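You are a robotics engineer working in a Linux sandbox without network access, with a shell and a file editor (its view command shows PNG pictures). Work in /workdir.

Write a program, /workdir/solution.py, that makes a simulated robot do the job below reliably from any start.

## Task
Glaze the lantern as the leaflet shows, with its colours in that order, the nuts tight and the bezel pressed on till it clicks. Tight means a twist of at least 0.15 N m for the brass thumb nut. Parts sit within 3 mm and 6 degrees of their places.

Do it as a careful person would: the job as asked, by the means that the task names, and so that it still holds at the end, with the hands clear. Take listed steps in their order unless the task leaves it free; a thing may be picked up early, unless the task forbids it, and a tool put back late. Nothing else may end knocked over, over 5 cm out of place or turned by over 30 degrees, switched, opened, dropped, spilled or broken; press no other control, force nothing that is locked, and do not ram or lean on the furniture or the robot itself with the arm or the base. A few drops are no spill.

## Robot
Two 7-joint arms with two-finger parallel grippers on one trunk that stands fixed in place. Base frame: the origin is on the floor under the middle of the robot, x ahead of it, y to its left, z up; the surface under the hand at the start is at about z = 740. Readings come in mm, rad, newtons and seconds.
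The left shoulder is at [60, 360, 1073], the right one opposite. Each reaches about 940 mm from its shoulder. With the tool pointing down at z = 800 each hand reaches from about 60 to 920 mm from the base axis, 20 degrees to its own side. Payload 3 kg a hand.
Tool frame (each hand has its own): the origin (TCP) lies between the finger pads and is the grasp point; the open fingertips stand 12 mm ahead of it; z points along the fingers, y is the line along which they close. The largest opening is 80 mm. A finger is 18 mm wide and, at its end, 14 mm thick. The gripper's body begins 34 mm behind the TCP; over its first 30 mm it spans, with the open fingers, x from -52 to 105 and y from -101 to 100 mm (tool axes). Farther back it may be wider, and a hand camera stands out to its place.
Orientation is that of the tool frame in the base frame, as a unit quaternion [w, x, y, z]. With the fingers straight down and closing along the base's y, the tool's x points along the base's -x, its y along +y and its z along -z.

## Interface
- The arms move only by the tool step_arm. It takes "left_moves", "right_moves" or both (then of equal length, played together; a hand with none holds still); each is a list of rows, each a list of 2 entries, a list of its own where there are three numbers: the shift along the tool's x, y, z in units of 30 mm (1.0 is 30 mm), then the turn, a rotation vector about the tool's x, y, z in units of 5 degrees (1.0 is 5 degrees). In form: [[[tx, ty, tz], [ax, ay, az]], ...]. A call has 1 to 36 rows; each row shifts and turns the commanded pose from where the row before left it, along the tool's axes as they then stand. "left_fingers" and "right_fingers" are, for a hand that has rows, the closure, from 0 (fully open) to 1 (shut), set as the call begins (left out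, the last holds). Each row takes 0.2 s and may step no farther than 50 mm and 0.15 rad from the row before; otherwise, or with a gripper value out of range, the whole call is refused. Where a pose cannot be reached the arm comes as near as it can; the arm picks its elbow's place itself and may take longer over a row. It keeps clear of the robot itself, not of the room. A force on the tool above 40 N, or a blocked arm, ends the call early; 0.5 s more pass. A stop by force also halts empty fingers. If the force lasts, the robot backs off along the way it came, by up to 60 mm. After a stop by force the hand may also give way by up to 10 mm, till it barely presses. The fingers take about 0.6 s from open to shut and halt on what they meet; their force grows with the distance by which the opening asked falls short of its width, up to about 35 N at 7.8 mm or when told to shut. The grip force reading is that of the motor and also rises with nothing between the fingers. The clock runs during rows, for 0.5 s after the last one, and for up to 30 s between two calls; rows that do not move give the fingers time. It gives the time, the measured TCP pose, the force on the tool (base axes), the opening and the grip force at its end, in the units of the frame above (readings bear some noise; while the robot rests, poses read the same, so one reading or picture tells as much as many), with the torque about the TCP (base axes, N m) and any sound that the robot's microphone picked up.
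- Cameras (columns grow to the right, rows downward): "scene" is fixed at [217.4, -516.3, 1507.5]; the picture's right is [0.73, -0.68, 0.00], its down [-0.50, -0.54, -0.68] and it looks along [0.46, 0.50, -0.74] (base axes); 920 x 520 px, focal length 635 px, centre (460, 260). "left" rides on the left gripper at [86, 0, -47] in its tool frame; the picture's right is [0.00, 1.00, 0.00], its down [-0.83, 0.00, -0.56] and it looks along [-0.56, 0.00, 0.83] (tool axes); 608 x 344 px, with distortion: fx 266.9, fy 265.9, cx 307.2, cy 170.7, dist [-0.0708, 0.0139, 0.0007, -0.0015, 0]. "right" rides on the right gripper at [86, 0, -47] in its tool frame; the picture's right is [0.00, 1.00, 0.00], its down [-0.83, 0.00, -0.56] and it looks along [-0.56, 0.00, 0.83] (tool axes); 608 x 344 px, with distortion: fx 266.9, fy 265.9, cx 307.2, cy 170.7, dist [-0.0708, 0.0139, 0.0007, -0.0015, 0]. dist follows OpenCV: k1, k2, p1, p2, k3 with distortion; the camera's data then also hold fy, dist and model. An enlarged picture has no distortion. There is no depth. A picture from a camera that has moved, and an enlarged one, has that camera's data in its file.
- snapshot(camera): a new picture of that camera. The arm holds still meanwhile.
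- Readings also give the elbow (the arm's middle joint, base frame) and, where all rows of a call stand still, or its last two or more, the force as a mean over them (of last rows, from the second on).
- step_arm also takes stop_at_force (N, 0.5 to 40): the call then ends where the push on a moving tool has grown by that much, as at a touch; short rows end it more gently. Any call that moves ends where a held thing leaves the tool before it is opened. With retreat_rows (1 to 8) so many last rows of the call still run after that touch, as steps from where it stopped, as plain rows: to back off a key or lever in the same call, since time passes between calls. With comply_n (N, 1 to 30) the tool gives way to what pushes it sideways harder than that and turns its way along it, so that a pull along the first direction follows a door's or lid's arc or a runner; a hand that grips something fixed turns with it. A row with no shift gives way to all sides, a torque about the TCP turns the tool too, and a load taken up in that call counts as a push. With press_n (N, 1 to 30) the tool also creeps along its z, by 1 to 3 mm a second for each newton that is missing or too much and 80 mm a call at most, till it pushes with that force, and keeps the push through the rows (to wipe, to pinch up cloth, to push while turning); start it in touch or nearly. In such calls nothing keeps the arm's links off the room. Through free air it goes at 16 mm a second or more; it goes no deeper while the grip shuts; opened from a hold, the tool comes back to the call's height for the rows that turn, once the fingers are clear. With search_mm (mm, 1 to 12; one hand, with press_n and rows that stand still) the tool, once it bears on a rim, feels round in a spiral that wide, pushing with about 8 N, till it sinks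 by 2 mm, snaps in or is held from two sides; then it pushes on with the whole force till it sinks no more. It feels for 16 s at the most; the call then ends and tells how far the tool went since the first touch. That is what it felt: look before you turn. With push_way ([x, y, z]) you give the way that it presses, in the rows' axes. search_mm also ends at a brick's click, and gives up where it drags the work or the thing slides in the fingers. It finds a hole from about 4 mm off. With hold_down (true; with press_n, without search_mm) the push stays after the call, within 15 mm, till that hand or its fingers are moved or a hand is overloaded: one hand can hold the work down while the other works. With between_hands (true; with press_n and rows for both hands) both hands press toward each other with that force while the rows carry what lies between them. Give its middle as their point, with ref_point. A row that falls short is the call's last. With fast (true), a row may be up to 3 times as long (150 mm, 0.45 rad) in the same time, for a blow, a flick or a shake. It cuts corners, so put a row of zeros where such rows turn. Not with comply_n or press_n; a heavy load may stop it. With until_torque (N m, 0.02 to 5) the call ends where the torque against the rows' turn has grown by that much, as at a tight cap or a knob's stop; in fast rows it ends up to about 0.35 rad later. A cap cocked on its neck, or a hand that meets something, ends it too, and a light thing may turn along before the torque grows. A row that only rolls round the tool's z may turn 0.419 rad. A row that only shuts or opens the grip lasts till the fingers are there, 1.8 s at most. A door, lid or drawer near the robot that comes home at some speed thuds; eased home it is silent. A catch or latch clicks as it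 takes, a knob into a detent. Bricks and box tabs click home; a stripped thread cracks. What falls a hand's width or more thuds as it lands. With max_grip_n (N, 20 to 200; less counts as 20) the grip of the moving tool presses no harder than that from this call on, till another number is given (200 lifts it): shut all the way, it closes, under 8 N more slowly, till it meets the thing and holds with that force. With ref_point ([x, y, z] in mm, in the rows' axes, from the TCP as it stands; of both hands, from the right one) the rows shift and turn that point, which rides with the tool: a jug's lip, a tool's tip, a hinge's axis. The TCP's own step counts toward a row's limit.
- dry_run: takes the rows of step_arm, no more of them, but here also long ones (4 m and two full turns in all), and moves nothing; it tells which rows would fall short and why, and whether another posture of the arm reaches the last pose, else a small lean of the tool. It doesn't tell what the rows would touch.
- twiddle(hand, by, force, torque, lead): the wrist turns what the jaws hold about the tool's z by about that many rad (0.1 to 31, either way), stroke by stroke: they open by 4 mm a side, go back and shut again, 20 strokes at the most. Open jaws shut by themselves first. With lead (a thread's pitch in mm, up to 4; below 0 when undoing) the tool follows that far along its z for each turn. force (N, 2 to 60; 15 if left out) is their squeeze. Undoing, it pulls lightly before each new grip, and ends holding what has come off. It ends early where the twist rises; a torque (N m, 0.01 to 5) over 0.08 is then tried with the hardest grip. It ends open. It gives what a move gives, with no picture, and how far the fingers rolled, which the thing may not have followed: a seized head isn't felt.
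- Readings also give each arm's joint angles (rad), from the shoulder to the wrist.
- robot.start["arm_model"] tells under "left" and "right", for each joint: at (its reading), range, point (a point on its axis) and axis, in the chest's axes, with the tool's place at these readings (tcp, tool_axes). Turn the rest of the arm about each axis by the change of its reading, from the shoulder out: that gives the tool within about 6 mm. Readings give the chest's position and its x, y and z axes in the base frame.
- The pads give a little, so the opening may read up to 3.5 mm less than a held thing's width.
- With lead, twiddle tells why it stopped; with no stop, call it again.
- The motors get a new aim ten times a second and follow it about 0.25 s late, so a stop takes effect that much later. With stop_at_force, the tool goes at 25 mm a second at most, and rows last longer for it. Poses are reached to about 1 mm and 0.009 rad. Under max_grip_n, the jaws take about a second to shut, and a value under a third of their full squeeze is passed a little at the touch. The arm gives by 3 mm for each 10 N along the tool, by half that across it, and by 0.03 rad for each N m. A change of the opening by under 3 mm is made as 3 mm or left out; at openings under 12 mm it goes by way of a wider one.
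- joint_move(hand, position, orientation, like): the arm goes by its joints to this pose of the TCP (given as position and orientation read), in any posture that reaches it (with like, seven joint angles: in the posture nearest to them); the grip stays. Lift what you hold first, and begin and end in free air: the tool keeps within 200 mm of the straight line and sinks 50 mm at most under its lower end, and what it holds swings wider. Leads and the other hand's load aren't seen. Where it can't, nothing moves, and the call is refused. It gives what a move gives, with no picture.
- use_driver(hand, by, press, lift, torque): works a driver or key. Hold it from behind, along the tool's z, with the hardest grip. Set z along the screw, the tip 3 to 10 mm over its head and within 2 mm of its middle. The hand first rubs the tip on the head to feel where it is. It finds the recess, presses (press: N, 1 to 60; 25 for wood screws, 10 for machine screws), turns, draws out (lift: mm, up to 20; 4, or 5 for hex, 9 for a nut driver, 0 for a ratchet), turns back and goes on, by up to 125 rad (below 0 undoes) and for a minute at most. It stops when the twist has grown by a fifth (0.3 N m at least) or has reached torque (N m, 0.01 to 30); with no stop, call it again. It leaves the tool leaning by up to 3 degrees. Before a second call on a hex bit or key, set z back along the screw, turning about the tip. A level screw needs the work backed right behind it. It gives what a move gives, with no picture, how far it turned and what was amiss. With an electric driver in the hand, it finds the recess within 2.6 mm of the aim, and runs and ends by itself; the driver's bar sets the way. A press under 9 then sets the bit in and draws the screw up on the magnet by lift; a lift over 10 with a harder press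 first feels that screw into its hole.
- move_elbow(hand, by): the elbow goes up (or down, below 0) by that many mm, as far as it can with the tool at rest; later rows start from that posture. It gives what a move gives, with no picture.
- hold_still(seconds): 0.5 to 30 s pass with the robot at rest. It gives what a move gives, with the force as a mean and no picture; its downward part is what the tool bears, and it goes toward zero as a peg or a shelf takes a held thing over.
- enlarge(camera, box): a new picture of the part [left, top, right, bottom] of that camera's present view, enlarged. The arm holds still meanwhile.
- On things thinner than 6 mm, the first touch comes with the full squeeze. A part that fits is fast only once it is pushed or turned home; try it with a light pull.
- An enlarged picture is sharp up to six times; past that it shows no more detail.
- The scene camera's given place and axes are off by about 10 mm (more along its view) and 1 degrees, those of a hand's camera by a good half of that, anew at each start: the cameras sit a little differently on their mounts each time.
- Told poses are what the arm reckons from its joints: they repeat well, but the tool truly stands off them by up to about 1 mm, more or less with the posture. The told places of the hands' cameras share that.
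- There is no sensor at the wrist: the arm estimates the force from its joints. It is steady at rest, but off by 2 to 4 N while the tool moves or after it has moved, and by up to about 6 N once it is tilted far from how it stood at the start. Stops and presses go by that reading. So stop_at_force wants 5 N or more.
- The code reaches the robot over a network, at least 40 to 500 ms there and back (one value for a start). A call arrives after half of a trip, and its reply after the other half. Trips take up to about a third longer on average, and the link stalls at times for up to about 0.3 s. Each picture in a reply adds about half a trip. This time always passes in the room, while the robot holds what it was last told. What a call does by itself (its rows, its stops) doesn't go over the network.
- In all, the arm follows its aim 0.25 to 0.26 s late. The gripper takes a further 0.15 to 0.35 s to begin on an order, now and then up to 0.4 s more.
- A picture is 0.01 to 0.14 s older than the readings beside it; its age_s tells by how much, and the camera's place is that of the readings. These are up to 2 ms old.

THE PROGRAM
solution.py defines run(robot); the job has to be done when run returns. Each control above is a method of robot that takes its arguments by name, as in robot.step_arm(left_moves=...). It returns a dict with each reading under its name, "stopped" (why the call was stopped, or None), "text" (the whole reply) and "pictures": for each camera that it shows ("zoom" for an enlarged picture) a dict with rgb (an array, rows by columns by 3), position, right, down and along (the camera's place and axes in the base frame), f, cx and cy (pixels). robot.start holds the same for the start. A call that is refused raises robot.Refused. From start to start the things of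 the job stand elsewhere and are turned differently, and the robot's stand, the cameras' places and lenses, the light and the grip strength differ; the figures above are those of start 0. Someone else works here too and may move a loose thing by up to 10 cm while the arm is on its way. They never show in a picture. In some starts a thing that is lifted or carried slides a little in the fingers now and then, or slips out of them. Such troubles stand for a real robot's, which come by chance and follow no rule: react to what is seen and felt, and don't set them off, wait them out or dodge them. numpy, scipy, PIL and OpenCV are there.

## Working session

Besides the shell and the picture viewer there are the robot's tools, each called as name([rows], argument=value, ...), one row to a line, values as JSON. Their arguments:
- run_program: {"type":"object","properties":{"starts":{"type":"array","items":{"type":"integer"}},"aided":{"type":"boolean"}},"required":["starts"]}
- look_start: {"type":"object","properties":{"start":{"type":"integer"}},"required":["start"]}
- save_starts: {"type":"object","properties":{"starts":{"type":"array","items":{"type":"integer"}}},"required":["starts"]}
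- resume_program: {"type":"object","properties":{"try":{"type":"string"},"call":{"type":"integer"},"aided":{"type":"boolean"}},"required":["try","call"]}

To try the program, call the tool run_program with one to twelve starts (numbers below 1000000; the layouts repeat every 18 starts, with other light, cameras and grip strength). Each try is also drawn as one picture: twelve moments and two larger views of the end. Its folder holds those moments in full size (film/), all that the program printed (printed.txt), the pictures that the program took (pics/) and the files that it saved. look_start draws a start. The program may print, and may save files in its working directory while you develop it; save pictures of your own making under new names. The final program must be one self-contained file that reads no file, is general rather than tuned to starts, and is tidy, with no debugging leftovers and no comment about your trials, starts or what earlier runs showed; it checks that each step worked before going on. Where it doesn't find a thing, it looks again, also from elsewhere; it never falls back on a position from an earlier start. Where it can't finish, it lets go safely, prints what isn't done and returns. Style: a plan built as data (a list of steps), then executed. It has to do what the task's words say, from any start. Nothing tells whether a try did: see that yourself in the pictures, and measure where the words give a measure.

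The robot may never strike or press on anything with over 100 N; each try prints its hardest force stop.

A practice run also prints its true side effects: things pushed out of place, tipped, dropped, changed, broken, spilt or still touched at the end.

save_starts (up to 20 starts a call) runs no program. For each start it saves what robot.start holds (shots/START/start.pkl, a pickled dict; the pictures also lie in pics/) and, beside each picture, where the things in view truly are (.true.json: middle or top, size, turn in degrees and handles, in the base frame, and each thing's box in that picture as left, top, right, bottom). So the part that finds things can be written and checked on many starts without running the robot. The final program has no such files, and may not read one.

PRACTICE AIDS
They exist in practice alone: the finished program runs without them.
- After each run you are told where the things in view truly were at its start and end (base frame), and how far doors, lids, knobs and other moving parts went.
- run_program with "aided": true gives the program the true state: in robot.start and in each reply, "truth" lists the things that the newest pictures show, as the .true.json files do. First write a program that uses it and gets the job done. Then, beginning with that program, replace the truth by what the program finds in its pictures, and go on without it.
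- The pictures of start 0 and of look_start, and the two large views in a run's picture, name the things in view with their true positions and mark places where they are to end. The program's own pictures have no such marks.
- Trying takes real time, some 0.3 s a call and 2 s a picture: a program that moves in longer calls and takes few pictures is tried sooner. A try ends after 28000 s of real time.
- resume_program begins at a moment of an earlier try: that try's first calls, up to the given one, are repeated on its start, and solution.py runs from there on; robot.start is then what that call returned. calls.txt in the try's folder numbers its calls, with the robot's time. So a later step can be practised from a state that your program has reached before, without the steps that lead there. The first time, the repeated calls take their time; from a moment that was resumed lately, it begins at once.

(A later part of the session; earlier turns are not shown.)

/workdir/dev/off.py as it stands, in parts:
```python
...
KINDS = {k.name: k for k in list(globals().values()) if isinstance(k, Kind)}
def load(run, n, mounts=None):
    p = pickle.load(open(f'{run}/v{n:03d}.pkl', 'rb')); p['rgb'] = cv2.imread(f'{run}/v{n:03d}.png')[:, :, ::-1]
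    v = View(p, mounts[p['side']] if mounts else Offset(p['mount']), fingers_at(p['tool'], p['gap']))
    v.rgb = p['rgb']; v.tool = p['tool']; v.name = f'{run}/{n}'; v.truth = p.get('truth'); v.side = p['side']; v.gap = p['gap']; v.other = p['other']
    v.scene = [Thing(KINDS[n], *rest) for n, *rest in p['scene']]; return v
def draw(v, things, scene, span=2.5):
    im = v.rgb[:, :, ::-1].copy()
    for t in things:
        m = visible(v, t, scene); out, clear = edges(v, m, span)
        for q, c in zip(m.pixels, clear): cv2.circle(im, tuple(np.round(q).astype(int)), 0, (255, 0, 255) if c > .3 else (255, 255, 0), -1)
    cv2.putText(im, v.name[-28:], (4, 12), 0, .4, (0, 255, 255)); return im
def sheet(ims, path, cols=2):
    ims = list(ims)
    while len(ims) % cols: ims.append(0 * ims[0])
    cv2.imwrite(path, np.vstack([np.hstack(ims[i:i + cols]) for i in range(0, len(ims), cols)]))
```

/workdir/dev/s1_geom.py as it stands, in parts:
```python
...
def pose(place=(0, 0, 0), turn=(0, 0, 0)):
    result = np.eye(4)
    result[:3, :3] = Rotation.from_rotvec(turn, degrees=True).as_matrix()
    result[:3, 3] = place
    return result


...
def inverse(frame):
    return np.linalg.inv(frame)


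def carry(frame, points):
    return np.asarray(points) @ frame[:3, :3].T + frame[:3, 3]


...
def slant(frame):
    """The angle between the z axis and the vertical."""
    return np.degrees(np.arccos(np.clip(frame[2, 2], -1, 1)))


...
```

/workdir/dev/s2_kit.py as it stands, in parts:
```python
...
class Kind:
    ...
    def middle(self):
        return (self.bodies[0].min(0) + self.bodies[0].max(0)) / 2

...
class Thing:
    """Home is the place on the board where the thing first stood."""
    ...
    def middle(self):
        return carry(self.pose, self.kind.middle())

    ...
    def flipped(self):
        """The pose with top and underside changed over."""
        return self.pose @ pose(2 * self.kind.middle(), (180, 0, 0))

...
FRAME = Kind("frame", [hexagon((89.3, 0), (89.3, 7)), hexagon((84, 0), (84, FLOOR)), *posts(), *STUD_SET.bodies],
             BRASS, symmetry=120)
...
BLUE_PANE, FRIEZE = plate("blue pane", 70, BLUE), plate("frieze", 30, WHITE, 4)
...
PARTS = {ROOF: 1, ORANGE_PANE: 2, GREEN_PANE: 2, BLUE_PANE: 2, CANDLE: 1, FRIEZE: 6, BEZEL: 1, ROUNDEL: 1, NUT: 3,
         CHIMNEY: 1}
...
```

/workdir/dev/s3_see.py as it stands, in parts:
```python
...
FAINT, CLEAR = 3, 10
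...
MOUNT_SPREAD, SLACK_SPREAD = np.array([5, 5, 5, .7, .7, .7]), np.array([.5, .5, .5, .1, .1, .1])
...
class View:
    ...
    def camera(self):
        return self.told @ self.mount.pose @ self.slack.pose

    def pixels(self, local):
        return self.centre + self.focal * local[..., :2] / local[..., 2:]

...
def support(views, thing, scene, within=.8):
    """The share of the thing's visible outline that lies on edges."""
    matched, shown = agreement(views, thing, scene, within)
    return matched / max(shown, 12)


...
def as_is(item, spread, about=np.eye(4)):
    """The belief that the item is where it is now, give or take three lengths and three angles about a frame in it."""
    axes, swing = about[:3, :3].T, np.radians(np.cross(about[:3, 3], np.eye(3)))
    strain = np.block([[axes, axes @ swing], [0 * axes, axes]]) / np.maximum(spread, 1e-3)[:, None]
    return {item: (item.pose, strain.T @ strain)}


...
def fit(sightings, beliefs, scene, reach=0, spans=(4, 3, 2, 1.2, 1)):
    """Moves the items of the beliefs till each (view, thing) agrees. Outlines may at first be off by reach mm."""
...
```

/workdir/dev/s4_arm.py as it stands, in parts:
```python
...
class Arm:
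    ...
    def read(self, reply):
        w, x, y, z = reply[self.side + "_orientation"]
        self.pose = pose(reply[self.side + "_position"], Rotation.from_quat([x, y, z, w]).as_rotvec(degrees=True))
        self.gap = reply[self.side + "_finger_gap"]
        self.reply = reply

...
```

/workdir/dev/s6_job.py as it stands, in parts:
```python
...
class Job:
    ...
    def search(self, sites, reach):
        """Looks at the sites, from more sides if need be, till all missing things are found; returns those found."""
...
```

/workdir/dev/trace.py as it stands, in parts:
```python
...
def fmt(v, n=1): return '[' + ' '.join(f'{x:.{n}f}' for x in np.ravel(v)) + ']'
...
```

```bash
cd /workdir; cat dev/off.py; grep -h "FELL\|DROP" runs/026_start*/log.txt | cut -c1-200 | grep FELL; ls runs/026_start252 | head -20
```

```text
import sys, glob, pickle, time, os
exec(''.join(open(f).read() for f in sorted(glob.glob('/workdir/dev/s[0-9]_*.py'))))
OFFS = {0: (0, 1, 4, 6, 7, 9), -50: (2, 3, 15), -100: (5, 10), -150: (8, 16), 50: (11, 12, 14, 17, 13)}
def FS(s): return np.array([770. + 50 * (s % 18 == 13), -100 + [k for k in OFFS if s % 18 in OFFS[k]][0], 760])
def six(T): return np.r_[T[:3, 3], turn_of(T)]
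def fmt(v, n=1): return '[' + ' '.join(f'{x:.{n}f}' for x in np.ravel(v)) + ']'
def fingers_at(tool, gap): return [Thing(FINGER, tool @ spin(a) @ pose((0, gap / 2, 0))) for a in (0, 180)]
KINDS = {k.name: k for k in list(globals().values()) if isinstance(k, Kind)}
def load(run, n, mounts=None):
    p = pickle.load(open(f'{run}/v{n:03d}.pkl', 'rb')); p['rgb'] = cv2.imread(f'{run}/v{n:03d}.png')[:, :, ::-1]
    v = View(p, mounts[p['side']] if mounts else Offset(p['mount']), fingers_at(p['tool'], p['gap']))
    v.rgb = p['rgb']; v.tool = p['tool']; v.name = f'{run}/{n}'; v.truth = p.get('truth'); v.side = p['side']; v.gap = p['gap']; v.other = p['other']
    v.scene = [Thing(KINDS[n], *rest) for n, *rest in p['scene']]; return v
def draw(v, things, scene, span=2.5):
    im = v.rgb[:, :, ::-1].copy()
    for t in things:
        m = visible(v, t, scene); out, clear = edges(v, m, span)
        for q, c in zip(m.pixels, clear): cv2.circle(im, tuple(np.round(q).astype(int)), 0, (255, 0, 255) if c > .3 else (255, 255, 0), -1)
    cv2.putText(im, v.name[-28:], (4, 12), 0, .4, (0, 255, 255)); return im
def sheet(ims, path, cols=2):
    ims = list(ims)
    while len(ims) % cols: ims.append(0 * ims[0])
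    cv2.imwrite(path, np.vstack([np.hstack(ims[i:i + cols]) for i in range(0, len(ims), cols)]))
 140  FELL blue pane 19 from [-166 125 35] [('[-134 125 26]', -90.0, 71, [60.0, 3.0, 70.0], [773.0, 798.0])]
 191  FELL orange pane 27 from [-166 216 35] [('[-197 198 4]', -70.0, 116, [60.0, 3.0, 70.0], [741.0, 786.0])]
 247  FELL green pane 35 from [-166 305 35] [('[-121 375 -6]', 15.0, 107, [60.0, 3.0, 70.0], [740.0, 767.0])]
 293  FELL frieze 43 from [-166 -305 17] [('[-131 -265 15]', -100.0, 0, [60.0, 5.0, 30.0], [760.0, 790.0])]
 334  FELL frieze 51 from [-166 -125 17] [('[-147 -99 15]', -98.0, 0, [60.0, 5.0, 30.0], [760.0, 790.0])]
 378  FELL frieze 59 from [-166 -215 17] [('[-161 -216 20]', -82.0, 10, [60.0, 5.0, 30.0], [760.0, 800.0])]
 131  FELL blue pane 19 from [-100 215 35] [('[-43 161 15]', -91.0, 85, [60.0, 3.0, 70.0], [760.0, 791.0])]
 176  FELL orange pane 27 from [-100 306 35] [('[-131 303 26]', -90.0, 72, [60.0, 3.0, 70.0], [773.0, 799.0])]
 215  FELL green pane 35 from [-168 303 35] [('[-166 305 35]', -90.0, 3, [60.0, 3.0, 70.0], [760.0, 830.0])]
 258  FELL frieze 43 from [-165 -215 17] [('[-150 -207 15]', -94.0, 0, [60.0, 5.0, 30.0], [760.0, 790.0])]
 299  FELL frieze 51 from [-100 -304 17] [('[-86 -202 15]', -89.0, 0, [60.0, 5.0, 30.0], [760.0, 790.0])]
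 337  FELL frieze 59 from [-166 -125 17] [('[-165 -125 20]', -91.0, 10, [60.0, 5.0, 30.0], [760.0, 800.0])]
 146  FELL blue pane 19 from [-101 214 35] [('[-132 215 26]', -90.0, 71, [60.0, 3.0, 70.0], [773.0, 798.0])]
 201  FELL orange pane 27 from [-101 304 35] [('[-67 333 9]', -6.0, 90, [60.0, 3.0, 70.0], [760.0, 778.0])]
 249  FELL green pane 35 from [-101 124 35] [('[-101 125 35]', -90.0, 0, [60.0, 3.0, 70.0], [760.0, 830.0])]
 292  FELL frieze 43 from [-166 -215 17] [('[-182 -216 8]', -88.0, 113, [60.0, 5.0, 30.0], [759.0, 777.0])]
 339  FELL frieze 51 from [-101 -306 17] [('[-12 -170 4]', 14.0, 87, [60.0, 5.0, 30.0], [760.0, 768.0])]
 386  FELL frieze 59 from [-101 -125 17] [('[-79 -96 15]', -81.0, 0, [60.0, 5.0, 30.0], [760.0, 790.0])]
 143  FELL blue pane 19 from [-101 215 35] [('[-131 216 26]', -90.0, 71, [60.0, 3.0, 70.0], [773.0, 798.0])]
 194  FELL orange pane 27 from [-101 305 35] [('[-100 305 35]', -90.0, 0, [60.0, 3.0, 70.0], [760.0, 830.0])]
 240  FELL green pane 35 from [-101 125 34] [('[-131 126 26]', -90.0, 71, [60.0, 3.0, 70.0], [773.0, 798.0])]
 282  FELL frieze 43 from [-166 -216 17] [('[-168 -217 20]', -84.0, 9, [60.0, 5.0, 30.0], [760.0, 799.0])]
 325  FELL frieze 51 from [-101 -216 17] [('[-100 -216 15]', -90.0, 0, [60.0, 5.0, 30.0], [760.0, 790.0])]
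 369  FELL frieze 59 from [-101 -125 17] [('[-106 -125 21]', -90.0, 28, [60.0, 5.0, 30.0], [767.0, 796.0])]
 144  FELL blue pane 19 from [-166 125 35] [('[-165 120 41]', -90.0, 14, [60.0, 3.0, 70.0], [760.0, 842.0])]
 189  FELL orange pane 27 from [-166 214 35] [('[-158 126 30]', 0.0, 90, [60.0, 3.0, 70.0], [760.0, 819.0])]
 237  FELL green pane 35 from [-166 305 35] [('[-211 313 -3]', -98.0, 113, [60.0, 3.0, 70.0], [740.0, 774.0])]
 286  FELL frieze 43 from [-166 -126 17] [('[-165 -126 15]', -90.0, 0, [60.0, 5.0, 30.0], [760.0, 790.0])]
 333  FELL frieze 51 from [-166 -306 17] [('[-146 -312 8]', -93.0, 90, [60.0, 5.0, 30.0], [759.0, 777.0])]
 381  FELL frieze 59 from [-101 -305 17] [('[-100 -308 20]', -90.0, 10, [60.0, 5.0, 30.0], [760.0, 800.0])]
 128  FELL blue pane 19 from [-165 125 35] [('[-166 96 15]', -50.0, 90, [60.0, 3.0, 70.0], [774.0, 777.0])]
 168  FELL orange pane 27 from [-165 214 35] [('[-162 216 49]', -90.0, 0, [60.0, 3.0, 70.0], [774.0, 844.0])]
 213  FELL green pane 35 from [-165 304 35] [('[-165 305 35]', -90.0, 0, [60.0, 3.0, 70.0], [760.0, 830.0])]
 252  FELL frieze 43 from [-100 -216 17] [('[-95 -204 21]', -98.0, 13, [60.0, 5.0, 30.0], [760.0, 802.0])]
 289  FELL frieze 51 from [-165 -126 17] [('[-154 -126 10]', -86.0, 90, [60.0, 5.0, 30.0], [768.0, 773.0])]
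 331  FELL frieze 59 from [-165 -306 17] [('[-172 -305 10]', -90.0, 90, [60.0, 5.0, 30.0], [768.0, 773.0])]
 149  FELL blue pane 19 from [-100 216 35] [('[-36 150 2]', -104.0, 90, [60.0, 3.0, 70.0], [760.0, 763.0])]
 207  FELL orange pane 27 from [-100 306 35] [('[-37 239 18]', -104.0, 81, [60.0, 3.0, 70.0], [760.0, 795.0])]
 253  FELL green pane 35 from [-164 304 35] [('[-165 312 42]', -90.0, 14, [60.0, 3.0, 70.0], [760.0, 842.0])]
 301  FELL frieze 43 from [-165 -215 17] [('[-191 -212 3]', -92.0, 93, [60.0, 5.0, 30.0], [758.0, 766.0])]
 350  FELL frieze 51 from [-100 -304 17] [('[-64 -233 16]', -90.0, 0, [60.0, 5.0, 30.0], [760.0, 790.0])]
 396  FELL frieze 59 from [-100 -125 18] [('[-94 -31 3]', -89.0, 93, [60.0, 5.0, 30.0], [759.0, 766.0])]
 126  FELL blue pane 19 from [-164 125 35] [('[-134 124 25]', -90.0, 72, [60.0, 3.0, 70.0], [773.0, 799.0])]
 160  FELL orange pane 27 from [-164 216 35] [('[-143 211 21]', -116.0, 75, [60.0, 3.0, 70.0], [767.0, 797.0])]
 204  FELL green pane 35 from [-97 124 35] [('[-55 125 0]', -90.0, 90, [60.0, 3.0, 70.0], [760.0, 763.0])]
 249  FELL frieze 43 from [-99 -306 18] [('[-88 -379 4]', 96.0, 158, [60.0, 5.0, 30.0], [740.0, 790.0])]
 285  FELL frieze 51 from [-164 -217 18] [('[-179 -214 7]', -90.0, 116, [60.0, 5.0, 30.0], [759.0, 777.0])]
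 321  FELL frieze 59 from [-164 -127 18] [('[-162 -125 23]', -90.0, 0, [60.0, 5.0, 30.0], [769.0, 799.0])]
calls.txt
film
film.png
log.txt
pics
printed.txt
solution.py
v001.pkl
v001.png
v002.pkl
v002.png
v003.pkl
v003.png
v004.pkl
v004.png
v005.pkl
v005.png
v006.pkl
v006.png
v007.pkl
```

```bash
cd /workdir; cat > dev/fell.py <<'EOF'
exec(open('/workdir/dev/off.py').read())
import re, ast
CASES = []
for run in sorted(glob.glob('/workdir/runs/026_start*')):
    s = int(run.split('start')[1])
    for l in open(run + '/log.txt'):
        m = re.search(r'FELL (.*?) (\d+) from \[(.*?)\] (.*)', l)
        if not m: continue
        c = ast.literal_eval(m[4])[0]
        CASES.append(dict(run=run, s=s, kind=KINDS[m[1]], first=int(m[2]), frm=np.array(m[3].split(), float), at=np.array(c[0][1:-1].split(), float), yaw=c[1], tilt=c[2], z=c[4]))
EOF
cat > /tmp/a.py <<'EOF'
exec(open('/workdir/dev/fell.py').read())
ims=[]
for i in (0,1,2,6,13,15,16,23,25,26,28,30,34,40,43,45):
    c=CASES[i]; v=load(c['run'],c['first']+5); im=v.rgb[:,:,::-1].copy(); cv2.putText(im,f"{i} {c['kind'].name} t{c['tilt']}",(4,24),0,.9,(0,255,255),2); ims.append(cv2.resize(im,None,fx=.66,fy=.66))
sheet(ims,'/tmp/s.png',4)
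EOF
python3 /tmp/a.py
```

```text
(no output)
```

View /tmp/s.png

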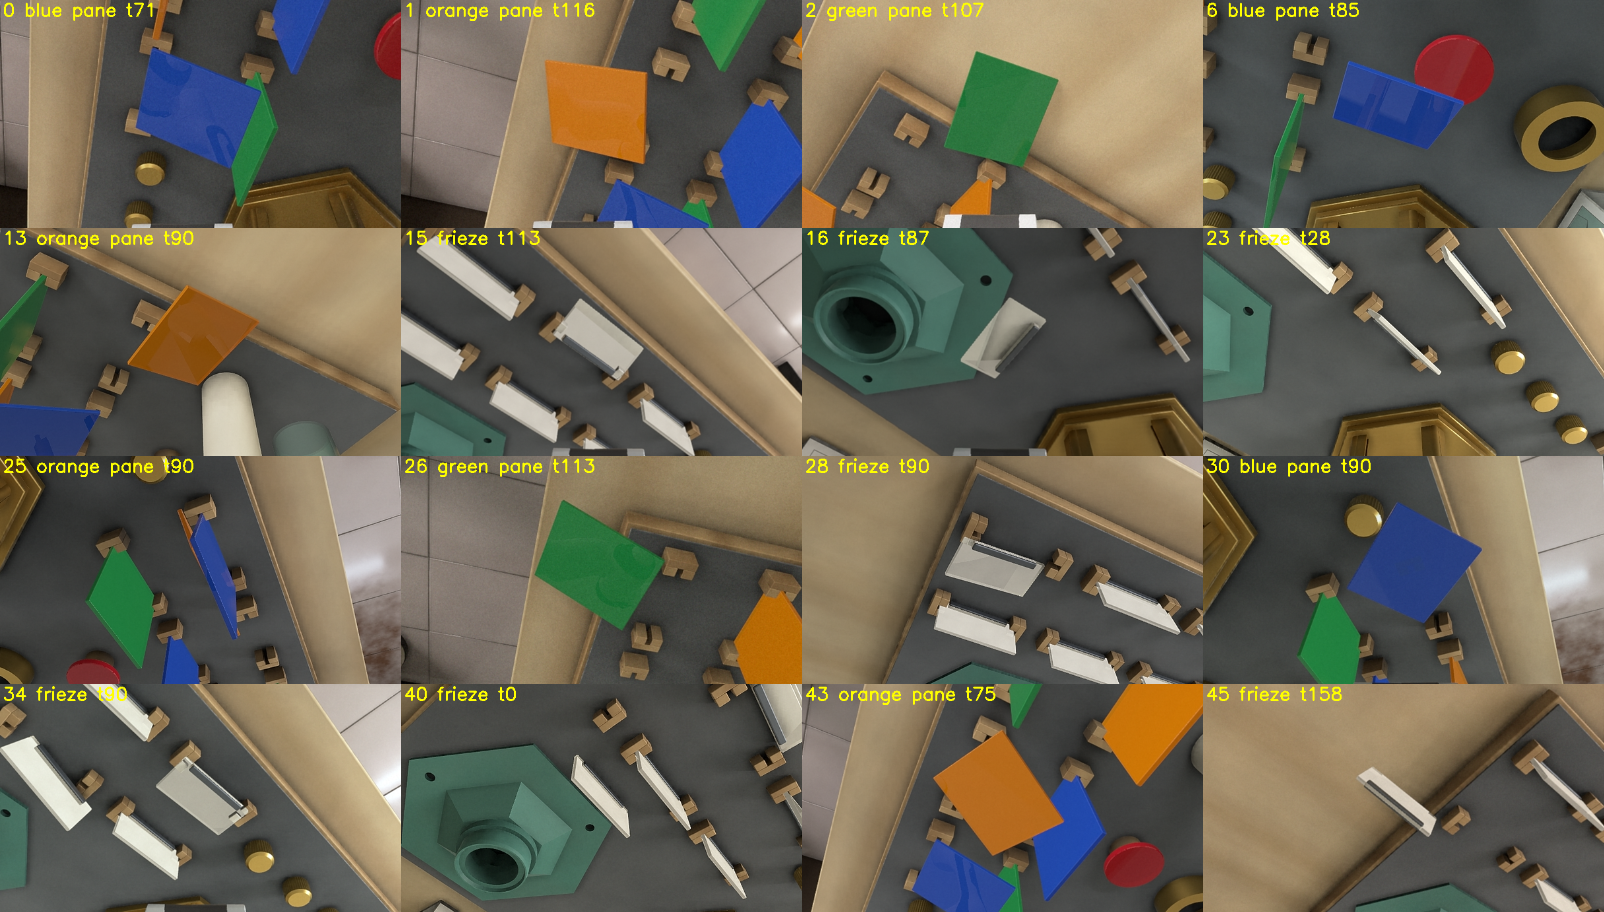

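```bash
cd /workdir; cp -r dev dev_bak_0900; cat > dev/f1.py <<'EOF'
exec(open('/workdir/dev/fell.py').read())
def unexplained(view, tint, scene):
    """The picture in the tint, without a value where a known thing is."""
    shade = np.pad(view.image[1:-1, 1:-1] @ np.float32(tint), 1, constant_values=np.nan)
    for thing in view.fingers + [each for each in scene if each.kind in PARTS or each.kind is FRAME]:
        for corners in thing.kind.bodies:
            local = carry(inverse(view.camera()) @ thing.pose, corners)
            if local[:, 2].min() > 15:
                cv2.fillConvexPoly(shade, cv2.convexHull(view.pixels(local).astype(np.int32)), np.nan)
    return shade

RIM = np.array([(0, y, z) for y, z in itertools.product((-1, -.6, 0, .6, 1), repeat=2) if (abs(y) == 1) != (abs(z) == 1)])
def sweep(views, kind, low, high, scene, N=60000, keep=150, seed=0):
    shades, random = [unexplained(view, kind.tint, scene) for view in views], np.random.default_rng(seed)
    edge = RIM * np.ptp(np.vstack(kind.bodies), axis=0) / 2
    def score(tries, step):
        probes = np.vstack([edge + step * np.trunc(RIM), edge - step * np.trunc(RIM), .4 * edge])
        points = np.float32(probes @ Rotation.from_rotvec(tries[:, 3:]).as_matrix().transpose(0, 2, 1) + tries[:, None, :3])
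        total = 0
        for view, shade in zip(views, shades):
            x, y = np.moveaxis(np.clip(view.pixels(carry(np.float32(inverse(view.camera())), points)), 0, view.size - 1).astype(int), -1, 0)
            outer, *inner = np.split(shade[y, x], 3, axis=1)
            total += np.nan_to_num(np.tanh((np.minimum(*inner) - outer) / (3 * CLEAR))).mean(1)
        return total
    tries = np.c_[random.uniform(low, high, (N, 3)), Rotation.random(N, random).as_rotvec()]
    tries = tries[np.argsort(-score(tries, 7))[:keep]]
    for spread in np.geomspace(9, 1, 12):
        brood = tries[:, None] + random.normal(size=(len(tries), 40, 6)) * spread * (1, 1, 1, .04, .04, .04)
        brood[:, 0] = tries
        scores = score(brood.reshape(-1, 6), 2 + spread / 2).reshape(len(tries), -1)
        order = np.argsort(-scores.max(1))[:int(.85 * len(tries))]
        tries = brood[order, scores.argmax(1)[order]]
    return [Thing(kind, pose(t[:3], np.degrees(t[3:])) @ pose(-kind.middle())) for t in tries], scores.max(1)[order] / len(views)
if __name__ == '__main__':
    known = {}
    for i, c in enumerate(CASES):
        if len(sys.argv) > 1 and c['s'] % 2 != int(sys.argv[1]): continue
        views = [load(c['run'], c['first'] + k) for k in range(3)]
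        scene = views[0].scene + known.setdefault(c['run'], []); F = scene[0].pose[:3, 3]
        site = F + c['frm'] * (1, 1, 0); t0 = time.time()
        things, sc = sweep(views, c['kind'], site + (-160, -160, -12), site + (160, 160, 50), scene)
        t = things[0]; err = t.middle() - F - c['at']
        good = [j for j, x in enumerate(things) if np.linalg.norm(x.middle() - F - c['at']) < 8]
        print(i, c['kind'].name, 'tilt', c['tilt'], f'{slant(t.pose):.0f}', 'err', fmt(err), f'score {sc[0]:.2f} good', good[:1], len(good), f'{time.time() - t0:.1f}s', flush=True)
        known[c['run']].append(things[good[0]] if good else t)
EOF
(python3 dev/f1.py 0 > /tmp/f0.txt & python3 dev/f1.py 1 > /tmp/f1.txt; wait); sort -n /tmp/f0.txt /tmp/f1.txt
```

```text
0 blue pane tilt 71 110 err [-0.1 0.0 -0.4] score 0.68 good [0] 18 1.1s
1 orange pane tilt 116 64 err [1.5 0.4 1.7] score 0.91 good [0] 18 1.0s
2 green pane tilt 107 72 err [2.1 -0.3 -0.2] score 0.84 good [0] 18 1.1s
3 frieze tilt 0 6 err [-1.0 0.6 3.7] score 0.92 good [0] 16 1.0s
4 frieze tilt 0 175 err [-0.4 0.7 3.2] score 0.83 good [0] 18 1.0s
5 frieze tilt 10 175 err [-2.0 1.6 4.7] score 0.95 good [0] 18 1.0s
6 blue pane tilt 85 84 err [-0.1 0.8 1.9] score 0.72 good [0] 18 1.0s
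7 orange pane tilt 72 65 err [4.7 -0.2 2.0] score 0.63 good [0] 18 1.0s
8 green pane tilt 3 1 err [-0.1 1.4 1.3] score 0.53 good [0] 11 1.1s
9 frieze tilt 0 177 err [-1.4 1.8 6.3] score 0.94 good [0] 18 1.0s
10 frieze tilt 0 6 err [-2.3 1.0 9.2] score 0.74 good [1] 8 1.2s
11 frieze tilt 10 9 err [-0.7 2.4 6.2] score 0.93 good [0] 17 1.0s
12 blue pane tilt 71 112 err [5.4 1.8 1.5] score 0.63 good [0] 18 1.1s
13 orange pane tilt 90 91 err [-0.4 0.4 3.0] score 0.72 good [0] 18 1.0s
14 green pane tilt 0 178 err [-0.1 0.1 3.8] score 0.64 good [0] 18 1.1s
15 frieze tilt 113 83 err [-1.1 0.2 1.7] score 0.94 good [0] 18 1.0s
16 frieze tilt 87 95 err [1.9 -4.9 2.5] score 0.44 good [0] 9 1.1s
17 frieze tilt 0 174 err [-1.7 -0.5 3.7] score 0.89 good [0] 16 1.0s
18 blue pane tilt 71 118 err [6.4 2.4 2.1] score 0.66 good [0] 17 1.1s
19 orange pane tilt 0 173 err [0.9 1.3 2.9] score 0.72 good [0] 18 1.0s
20 green pane tilt 71 105 err [-1.3 1.1 1.5] score 0.58 good [0] 16 1.1s
21 frieze tilt 9 175 err [-1.1 -0.5 5.7] score 0.97 good [0] 15 1.0s
22 frieze tilt 0 178 err [-1.2 1.0 5.7] score 0.98 good [0] 17 1.2s
23 frieze tilt 28 160 err [3.9 1.1 -5.8] score 0.56 good [0] 6 1.0s
24 blue pane tilt 14 14 err [-1.7 1.5 1.7] score 0.80 good [0] 17 1.1s
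25 orange pane tilt 90 90 err [-68.2 -48.8 -41.3] score 0.20 good [] 0 1.0s
26 green pane tilt 113 64 err [1.4 2.0 2.0] score 0.91 good [0] 18 1.1s
27 frieze tilt 0 178 err [-0.9 2.2 5.2] score 0.96 good [0] 17 1.1s
28 frieze tilt 90 106 err [3.4 0.4 2.5] score 0.93 good [0] 18 1.2s
29 frieze tilt 10 172 err [-0.1 0.1 3.7] score 0.97 good [0] 18 1.1s
30 blue pane tilt 90 94 err [-0.0 0.8 1.9] score 0.91 good [0] 18 1.1s
31 orange pane tilt 0 177 err [-1.2 1.4 1.6] score 0.62 good [0] 18 1.0s
32 green pane tilt 0 3 err [1.4 0.6 -2.4] score 0.72 good [0] 18 1.1s
33 frieze tilt 13 13 err [-0.1 0.2 6.2] score 0.97 good [0] 18 1.0s
34 frieze tilt 90 74 err [-0.6 1.3 2.9] score 0.93 good [0] 18 1.1s
35 frieze tilt 90 85 err [-2.3 0.4 3.2] score 0.93 good [0] 18 0.8s
36 blue pane tilt 90 85 err [-1.4 1.4 3.3] score 0.72 good [0] 18 1.2s
37 orange pane tilt 81 78 err [0.6 1.5 1.3] score 0.71 good [0] 18 1.0s
38 green pane tilt 14 163 err [0.7 -1.3 0.5] score 0.83 good [0] 18 1.4s
39 frieze tilt 93 85 err [-1.7 -0.7 -0.6] score 0.96 good [0] 18 1.0s
40 frieze tilt 0 171 err [-1.4 -1.2 2.3] score 0.68 good [0] 13 1.1s
41 frieze tilt 93 80 err [-1.3 -0.8 -0.0] score 0.94 good [0] 18 0.9s
42 blue pane tilt 72 73 err [-0.6 1.6 2.9] score 0.68 good [0] 18 0.9s
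43 orange pane tilt 75 75 err [-1.3 1.1 2.2] score 0.73 good [0] 18 0.8s
44 green pane tilt 90 93 err [0.5 2.0 5.4] score 0.71 good [0] 18 0.8s
45 frieze tilt 158 159 err [-0.5 4.1 0.8] score 0.77 good [0] 12 0.9s
46 frieze tilt 116 43 err [-2.5 -0.8 3.7] score 0.95 good [0] 18 1.0s
47 frieze tilt 0 171 err [-0.9 -0.9 7.0] score 0.85 good [0] 10 1.2s
```

```bash
cd /workdir; sed -i 's/edge = RIM \* np.ptp(np.vstack(kind.bodies), axis=0) \/ 2/edge = RIM * np.ptp(kind.bodies[0], axis=0) \/ 2/' dev/f1.py; cat > dev/f2.py <<'EOF'
__name__ = 'x'; exec(open('/workdir/dev/f1.py').read())
from scipy.spatial.transform import Rotation
def refine(views, thing, starts, scene):
    tries = []
    for start in starts:
        for thing.pose in (start, Thing(thing.kind, start).flipped()):
            about = pose(thing.kind.middle())
            fit([(view, thing) for view in views], as_is(thing, (4, 4, 4, 8, 8, 8), about), scene, 0, (5, 4, 3, 2, 1.2))
            tries.append((support(views, thing, scene, .8), thing.pose))
    s, thing.pose = max(tries, key=lambda entry: entry[0])
    beliefs = as_is(thing, (4, 4, 4, 8, 8, 8), about)
    for view in views: beliefs |= as_is(view.slack, SLACK_SPREAD)
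    fit([(view, thing) for view in views], beliefs, scene, 0, (2, 1.2, 1))
    return [t[0] for t in tries]
known = {}; out = {}
for i, c in enumerate(CASES):
    if c['s'] % 2 != int(sys.argv[1]): continue
    views = [load(c['run'], c['first'] + k) for k in (0, 1, 2, 4, 5, 6)]
    scene = views[0].scene + known.setdefault(c['run'], []); F = scene[0].pose[:3, 3]
    site = F + c['frm'] * (1, 1, 0); t0 = time.time()
    things, sc = sweep(views[:3], c['kind'], site + (-160, -160, -12), site + (160, 160, 50), scene)
    m = things[0].middle() if i != 25 else F + c['at']
    things, sc2 = sweep(views[3:], c['kind'], m - 15, m + 15, scene, 10000)
    t = Thing(c['kind'], things[0].pose); sup = refine(views[3:], t, [x.pose for x in things[:18:6]], scene)
    if t.kind is not FRIEZE and slant(t.pose) > 90: t.pose = t.flipped()
    z = t.corners()[:, 2]
    print(i, c['kind'].name, 'tilt', c['tilt'], f'{slant(t.pose):.0f}', 'err', fmt(t.middle() - F - c['at']), 'z', fmt([z.min() - c['z'][0], z.max() - c['z'][1]]), f'score {sc[0]:.2f} {sc2[0]:.2f}', fmt(sup, 2), f'{support(views[3:], t, scene):.2f} {time.time() - t0:.1f}s', flush=True)
    out[i] = (t.pose, [(x.kind.name, x.pose, x.fitted, x.home) for x in scene]); known[c['run']].append(t)
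pickle.dump(out, open(f'/tmp/fell{sys.argv[1]}.pkl', 'wb'))
EOF
(python3 dev/f2.py 0 > /tmp/f0.txt & python3 dev/f2.py 1 > /tmp/f1.txt; wait); sort -n /tmp/f0.txt /tmp/f1.txt
```

```text
0 blue pane tilt 71 71 err [1.0 -0.0 -1.4] z [-1.4 -0.9] score 0.68 0.66 [0.63 0.61 0.61 0.62 0.63 0.63] 0.68 2.5s
1 orange pane tilt 116 64 err [1.1 -0.3 -1.4] z [-0.8 -1.4] score 0.91 0.97 [0.72 0.69 0.72 0.70 0.68 0.73] 0.77 2.2s
2 green pane tilt 107 73 err [0.8 -0.1 -1.6] z [-2.0 -0.6] score 0.84 0.93 [0.66 0.68 0.68 0.64 0.64 0.67] 0.65 2.3s
3 frieze tilt 0 0 err [-0.9 0.7 2.3] z [-0.1 0.2] score 0.94 0.88 [0.56 0.49 0.46 0.55 0.46 0.55] 0.71 2.7s
4 frieze tilt 0 0 err [-0.9 0.7 2.3] z [-0.0 0.1] score 0.86 0.73 [0.53 0.62 0.48 0.61 0.45 0.55] 0.67 2.8s
5 frieze tilt 10 10 err [-0.8 1.0 2.0] z [-0.2 -0.2] score 0.96 0.79 [0.51 0.47 0.42 0.50 0.53 0.40] 0.70 2.3s
6 blue pane tilt 85 85 err [-0.4 -0.6 -0.1] z [-0.6 -0.1] score 0.72 0.83 [0.61 0.68 0.67 0.64 0.68 0.64] 0.82 2.6s
7 orange pane tilt 72 72 err [-0.5 -1.1 -0.1] z [0.6 -0.3] score 0.63 0.64 [0.57 0.59 0.61 0.61 0.59 0.62] 0.74 2.6s
8 green pane tilt 3 3 err [-0.6 -1.3 -0.5] z [-0.3 -0.2] score 0.41 0.53 [0.74 0.65 0.73 0.64 0.74 0.65] 0.73 2.4s
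9 frieze tilt 0 0 err [0.1 0.4 2.2] z [0.4 0.5] score 0.96 0.90 [0.61 0.50 0.59 0.48 0.38 0.59] 0.77 2.4s
10 frieze tilt 0 0 err [0.1 1.2 2.2] z [0.4 0.5] score 0.77 0.73 [0.41 0.58 0.51 0.49 0.42 0.47] 0.80 2.5s
11 frieze tilt 10 10 err [0.5 1.4 1.6] z [0.0 -0.3] score 0.95 0.83 [0.44 0.50 0.49 0.47 0.45 0.52] 0.74 2.6s
12 blue pane tilt 71 71 err [1.5 0.2 -0.9] z [-0.4 0.0] score 0.63 0.70 [0.69 0.72 0.70 0.70 0.71 0.72] 0.72 3.2s
13 orange pane tilt 90 90 err [1.4 0.0 -0.7] z [-0.8 -0.2] score 0.72 0.82 [0.69 0.69 0.71 0.66 0.71 0.65] 0.82 2.8s
14 green pane tilt 0 0 err [0.6 0.2 -1.2] z [-1.0 -1.0] score 0.63 0.82 [0.64 0.65 0.70 0.64 0.64 0.67] 0.68 2.6s
15 frieze tilt 113 64 err [-2.4 0.4 -2.0] z [-2.3 -3.1] score 0.97 0.98 [0.59 0.58 0.56 0.56 0.54 0.57] 0.56 2.7s
16 frieze tilt 87 87 err [0.8 -1.7 -0.2] z [0.9 -1.2] score 0.45 0.50 [0.58 0.54 0.49 0.58 0.59 0.55] 0.58 2.8s
17 frieze tilt 0 0 err [0.3 0.1 1.3] z [-0.6 -0.5] score 0.91 0.82 [0.60 0.72 0.40 0.71 0.62 0.71] 0.74 2.7s
18 blue pane tilt 71 71 err [0.3 0.5 -0.7] z [-0.4 0.2] score 0.66 0.70 [0.64 0.69 0.68 0.68 0.66 0.68] 0.76 2.8s
19 orange pane tilt 0 0 err [0.6 1.1 -0.5] z [-0.4 -0.3] score 0.74 0.84 [0.66 0.79 0.79 0.64 0.79 0.66] 0.64 2.4s
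20 green pane tilt 71 71 err [-0.7 -0.1 -0.7] z [-0.3 0.2] score 0.59 0.65 [0.67 0.62 0.66 0.62 0.68 0.63] 0.73 2.1s
21 frieze tilt 9 9 err [-0.1 -0.7 1.6] z [0.1 0.5] score 0.98 0.83 [0.77 0.67 0.70 0.73 0.74 0.69] 0.87 1.8s
22 frieze tilt 0 0 err [-0.5 0.1 1.9] z [-0.1 0.1] score 0.99 0.86 [0.60 0.74 0.63 0.71 0.71 0.62] 0.80 1.8s
23 frieze tilt 28 152 err [-1.7 -1.0 2.0] z [3.9 2.9] score 0.62 0.68 [0.70 0.66 0.66 0.71 0.69 0.70] 0.73 2.6s
24 blue pane tilt 14 14 err [-0.6 -0.5 -0.8] z [-0.5 -0.2] score 0.80 0.87 [0.66 0.59 0.68 0.57 0.59 0.69] 0.76 2.7s
25 orange pane tilt 90 87 err [2.3 -0.7 -5.9] z [-7.5 -2.3] score 0.20 0.23 [0.21 0.20 0.17 0.15 0.28 0.26] 0.28 2.6s
26 green pane tilt 113 66 err [1.2 1.6 -0.5] z [-0.4 0.3] score 0.91 0.95 [0.46 0.45 0.44 0.48 0.48 0.50] 0.62 2.7s
27 frieze tilt 0 1 err [-0.2 0.2 1.6] z [0.0 0.1] score 0.97 0.86 [0.57 0.68 0.57 0.64 0.57 0.68] 0.77 2.6s
28 frieze tilt 90 90 err [1.6 0.2 -1.0] z [0.7 -1.7] score 0.96 0.96 [0.51 0.65 0.62 0.50 0.50 0.66] 0.67 2.7s
29 frieze tilt 10 10 err [-0.4 0.3 1.4] z [-0.2 0.0] score 0.97 0.75 [0.66 0.75 0.66 0.79 0.69 0.76] 0.86 2.4s
30 blue pane tilt 90 90 err [0.7 0.0 -0.0] z [-0.5 -0.3] score 0.91 0.96 [0.49 0.48 0.53 0.48 0.51 0.48] 0.83 2.5s
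31 orange pane tilt 0 0 err [-0.7 -0.1 -0.7] z [-0.6 -0.6] score 0.62 0.72 [0.69 0.77 0.78 0.66 0.79 0.71] 0.72 2.5s
32 green pane tilt 0 0 err [-1.1 -0.4 -0.9] z [-0.8 -0.7] score 0.72 0.85 [0.64 0.55 0.56 0.60 0.65 0.55] 0.66 2.5s
33 frieze tilt 13 13 err [1.0 -0.9 1.9] z [-0.2 0.2] score 0.98 0.86 [0.46 0.43 0.47 0.46 0.48 0.38] 0.74 2.1s
34 frieze tilt 90 86 err [2.2 0.6 -0.2] z [-0.9 -0.7] score 0.93 0.96 [0.40 0.46 0.52 0.44 0.48 0.42] 0.71 2.2s
35 frieze tilt 90 86 err [-1.9 -0.1 -0.4] z [-1.1 -0.9] score 0.94 0.96 [0.63 0.48 0.61 0.49 0.48 0.61] 0.78 2.7s
36 blue pane tilt 90 90 err [0.3 -0.8 -0.6] z [-1.4 -0.8] score 0.72 0.90 [0.53 0.52 0.47 0.52 0.51 0.53] 0.71 2.7s
37 orange pane tilt 81 81 err [0.3 -1.4 -0.3] z [-0.7 -0.9] score 0.70 0.82 [0.35 0.35 0.34 0.40 0.39 0.33] 0.56 2.7s
38 green pane tilt 14 14 err [0.6 -0.7 -0.8] z [-0.9 -0.7] score 0.83 0.83 [0.54 0.47 0.55 0.49 0.44 0.58] 0.62 2.6s
39 frieze tilt 93 93 err [-2.0 -1.4 -0.8] z [0.9 -2.5] score 0.96 0.96 [0.69 0.63 0.58 0.70 0.58 0.68] 0.76 2.7s
40 frieze tilt 0 0 err [0.4 -1.7 1.0] z [-1.2 -0.9] score 0.73 0.88 [0.54 0.69 0.55 0.69 0.67 0.57] 0.84 2.3s
41 frieze tilt 93 93 err [-1.2 -1.4 -0.7] z [-0.2 -2.2] score 0.95 0.71 [0.77 0.61 0.61 0.76 0.63 0.77] 0.77 2.5s
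42 blue pane tilt 72 72 err [0.1 0.2 0.5] z [0.5 -0.1] score 0.68 0.66 [0.59 0.53 0.57 0.54 0.56 0.53] 0.77 2.8s
43 orange pane tilt 75 74 err [-0.4 0.8 0.7] z [0.3 0.4] score 0.74 0.73 [0.56 0.54 0.55 0.55 0.55 0.55] 0.73 2.8s
44 green pane tilt 90 90 err [-0.9 0.4 1.0] z [-0.2 0.4] score 0.73 0.86 [0.59 0.57 0.58 0.58 0.58 0.55] 0.82 2.6s
45 frieze tilt 158 158 err [0.4 0.6 -0.6] z [0.9 0.9] score 0.80 0.76 [0.51 0.51 0.51 0.51 0.38 0.50] 0.58 1.8s
46 frieze tilt 116 117 err [-1.7 -1.2 0.3] z [1.7 0.0] score 0.98 0.98 [0.58 0.38 0.53 0.60 0.59 0.52] 0.59 2.2s
47 frieze tilt 0 1 err [0.9 -0.8 2.8] z [0.4 0.5] score 0.89 0.82 [0.58 0.65 0.65 0.59 0.64 0.60] 0.73 1.8s
```

```bash
cd /workdir; cat > dev/f2.py <<'EOF'
__name__ = 'x'; exec(open('/workdir/dev/f1.py').read())
def best_fit(views, thing, starts, belief, scene, reach):
    tries = []
    for thing.pose in starts:
        beliefs = belief(thing)
        for view in views:
            view.slack.pose = pose()
            beliefs |= as_is(view.slack, SLACK_SPREAD)
        fit([(view, thing) for view in views], beliefs, scene, reach, (4, 3, 2, 1.2, 1))
        tries.append((support(views, thing, scene, .5), thing.pose, [view.slack.pose for view in views]))
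    _, thing.pose, slacks = max(tries, key=lambda entry: entry[0])
    for view, slack in zip(views, slacks):
        view.slack.pose = slack
    return [t[0] for t in tries], [t[1] for t in tries]
known = {}; out = {}; ims = []
for i, c in enumerate(CASES):
    if c['s'] % 2 != int(sys.argv[1]): continue
    views = [load(c['run'], c['first'] + k) for k in (0, 1, 2, 4, 5, 6)]
    scene = views[0].scene + known.setdefault(c['run'], []); F = scene[0].pose[:3, 3]
    site = F + c['frm'] * (1, 1, 0); t0 = time.time()
    things, sc = sweep(views[:3], c['kind'], site + (-160, -160, -12), site + (160, 160, 50), scene)
    m = things[0].middle() if i != 25 else F + c['at']
    things, sc2 = sweep(views[3:], c['kind'], m - 15, m + 15, scene, 10000)
    t = Thing(c['kind'], things[0].pose)
    starts = [p for x in things[:18:9] for p in (x.pose, x.flipped())]
    sup, poses = best_fit(views[3:], t, starts, lambda t: as_is(t, (4, 4, 4, 8, 8, 8), pose(t.kind.middle())), scene, 0)
    if t.kind is not FRIEZE and slant(t.pose) > 90: t.pose = t.flipped()
    z = t.corners()[:, 2]
    print(i, c['kind'].name, 'tilt', c['tilt'], f'{slant(t.pose):.0f}', 'err', fmt(t.middle() - F - c['at']), 'z', fmt([z.min() - c['z'][0], z.max() - c['z'][1]]), f'score {sc[0]:.2f} {sc2[0]:.2f}', fmt(sup, 2), fmt([slant(p) for p in poses], 0), f'{support(views[3:], t, scene):.2f} {time.time() - t0:.1f}s', flush=True)
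    out[i] = (t.pose, [(x.kind.name, x.pose, x.fitted, x.home) for x in scene]); known[c['run']].append(t)
    if i in (15, 16, 23, 28, 34, 35, 39, 41, 46): ims += [draw(v, [t], scene) for v in views[3:]]
pickle.dump(out, open(f'/tmp/fell{sys.argv[1]}.pkl', 'wb')); sheet(ims, f'/tmp/s{sys.argv[1]}.png', 3)
EOF
(python3 dev/f2.py 0 > /tmp/f0.txt & python3 dev/f2.py 1 > /tmp/f1.txt; wait); sort -n /tmp/f0.txt /tmp/f1.txt | grep frieze
```

```text
3 frieze tilt 0 0 err [-0.9 0.7 2.3] z [-0.0 0.1] score 0.94 0.88 [0.70 0.44 0.50 0.72] [0 180 180 0] 0.74 2.2s
4 frieze tilt 0 0 err [-0.9 0.7 2.4] z [0.1 0.2] score 0.86 0.73 [0.55 0.62 0.54 0.64] [180 0 180 0] 0.71 2.1s
5 frieze tilt 10 10 err [-0.8 1.0 2.1] z [-0.1 -0.1] score 0.96 0.80 [0.49 0.67 0.45 0.66] [170 10 171 10] 0.71 1.6s
9 frieze tilt 0 0 err [0.1 0.5 2.2] z [0.4 0.4] score 0.96 0.90 [0.77 0.56 0.58 0.74] [0 180 180 0] 0.79 1.8s
10 frieze tilt 0 0 err [0.1 1.3 2.2] z [0.4 0.4] score 0.77 0.74 [0.44 0.80 0.77 0.42] [180 0 0 180] 0.82 1.5s
11 frieze tilt 10 10 err [0.5 1.4 1.6] z [0.0 -0.2] score 0.95 0.83 [0.54 0.69 0.66 0.56] [170 10 10 170] 0.73 1.5s
15 frieze tilt 113 113 err [-1.5 0.3 -1.3] z [1.0 -1.6] score 0.97 0.98 [0.50 0.57 0.58 0.54] [64 116 113 64] 0.60 2.0s
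16 frieze tilt 87 87 err [0.8 -1.7 -0.2] z [0.9 -1.2] score 0.45 0.49 [0.54 0.55 0.50 0.57] [83 87 83 87] 0.62 1.4s
17 frieze tilt 0 0 err [0.3 0.1 1.3] z [-0.6 -0.5] score 0.93 0.84 [0.49 0.70 0.69 0.41] [180 0 0 180] 0.75 1.4s
21 frieze tilt 9 9 err [-0.1 -0.7 1.6] z [0.1 0.5] score 0.98 0.83 [0.82 0.62 0.62 0.82] [9 170 170 9] 0.85 1.5s
22 frieze tilt 0 0 err [-0.6 0.1 1.8] z [-0.1 0.1] score 0.99 0.86 [0.58 0.79 0.61 0.80] [179 0 179 0] 0.84 1.5s
23 frieze tilt 28 29 err [-1.8 -0.7 2.1] z [0.5 -0.6] score 0.62 0.72 [0.80 0.65 0.65 0.80] [29 152 152 29] 0.86 2.6s
27 frieze tilt 0 1 err [-0.2 0.2 1.5] z [-0.0 0.1] score 0.97 0.86 [0.60 0.74 0.53 0.75] [179 1 177 1] 0.77 1.5s
28 frieze tilt 90 90 err [1.6 0.2 -0.9] z [0.7 -1.6] score 0.96 0.96 [0.50 0.62 0.63 0.51] [90 90 90 90] 0.66 1.4s
29 frieze tilt 10 10 err [-0.4 0.3 1.3] z [-0.3 -0.1] score 0.97 0.75 [0.58 0.74 0.55 0.79] [170 10 170 10] 0.86 1.4s
33 frieze tilt 13 12 err [1.0 -1.0 1.9] z [-0.0 0.2] score 0.98 0.86 [0.54 0.69 0.55 0.68] [168 12 167 12] 0.74 1.4s
34 frieze tilt 90 86 err [2.2 0.5 -0.2] z [-0.9 -0.5] score 0.93 0.96 [0.43 0.65 0.42 0.67] [78 86 78 86] 0.69 1.4s
35 frieze tilt 90 86 err [-2.0 -0.1 -0.4] z [-1.1 -0.9] score 0.94 0.96 [0.70 0.59 0.70 0.56] [86 94 86 94] 0.78 2.1s
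39 frieze tilt 93 93 err [-1.9 -1.4 -0.8] z [1.0 -2.5] score 0.96 0.96 [0.69 0.52 0.55 0.69] [93 88 88 93] 0.78 1.4s
40 frieze tilt 0 0 err [0.4 -1.6 1.0] z [-1.2 -1.0] score 0.73 0.88 [0.58 0.79 0.58 0.82] [179 0 179 0] 0.85 2.0s
41 frieze tilt 93 93 err [-1.2 -1.4 -0.7] z [-0.2 -2.1] score 0.95 0.71 [0.69 0.56 0.52 0.71] [93 87 86 93] 0.76 1.8s
45 frieze tilt 158 21 err [0.0 -0.8 2.5] z [0.5 0.1] score 0.80 0.76 [0.50 0.46 0.49 0.51] [22 158 158 21] 0.55 1.3s
46 frieze tilt 116 117 err [-1.7 -1.1 0.3] z [1.8 0.0] score 0.98 0.98 [0.51 0.33 0.55 0.50] [121 56 117 59] 0.58 1.4s
47 frieze tilt 0 1 err [0.9 -0.8 2.7] z [0.3 0.4] score 0.89 0.82 [0.50 0.68 0.52 0.69] [179 1 179 1] 0.73 1.3s
```

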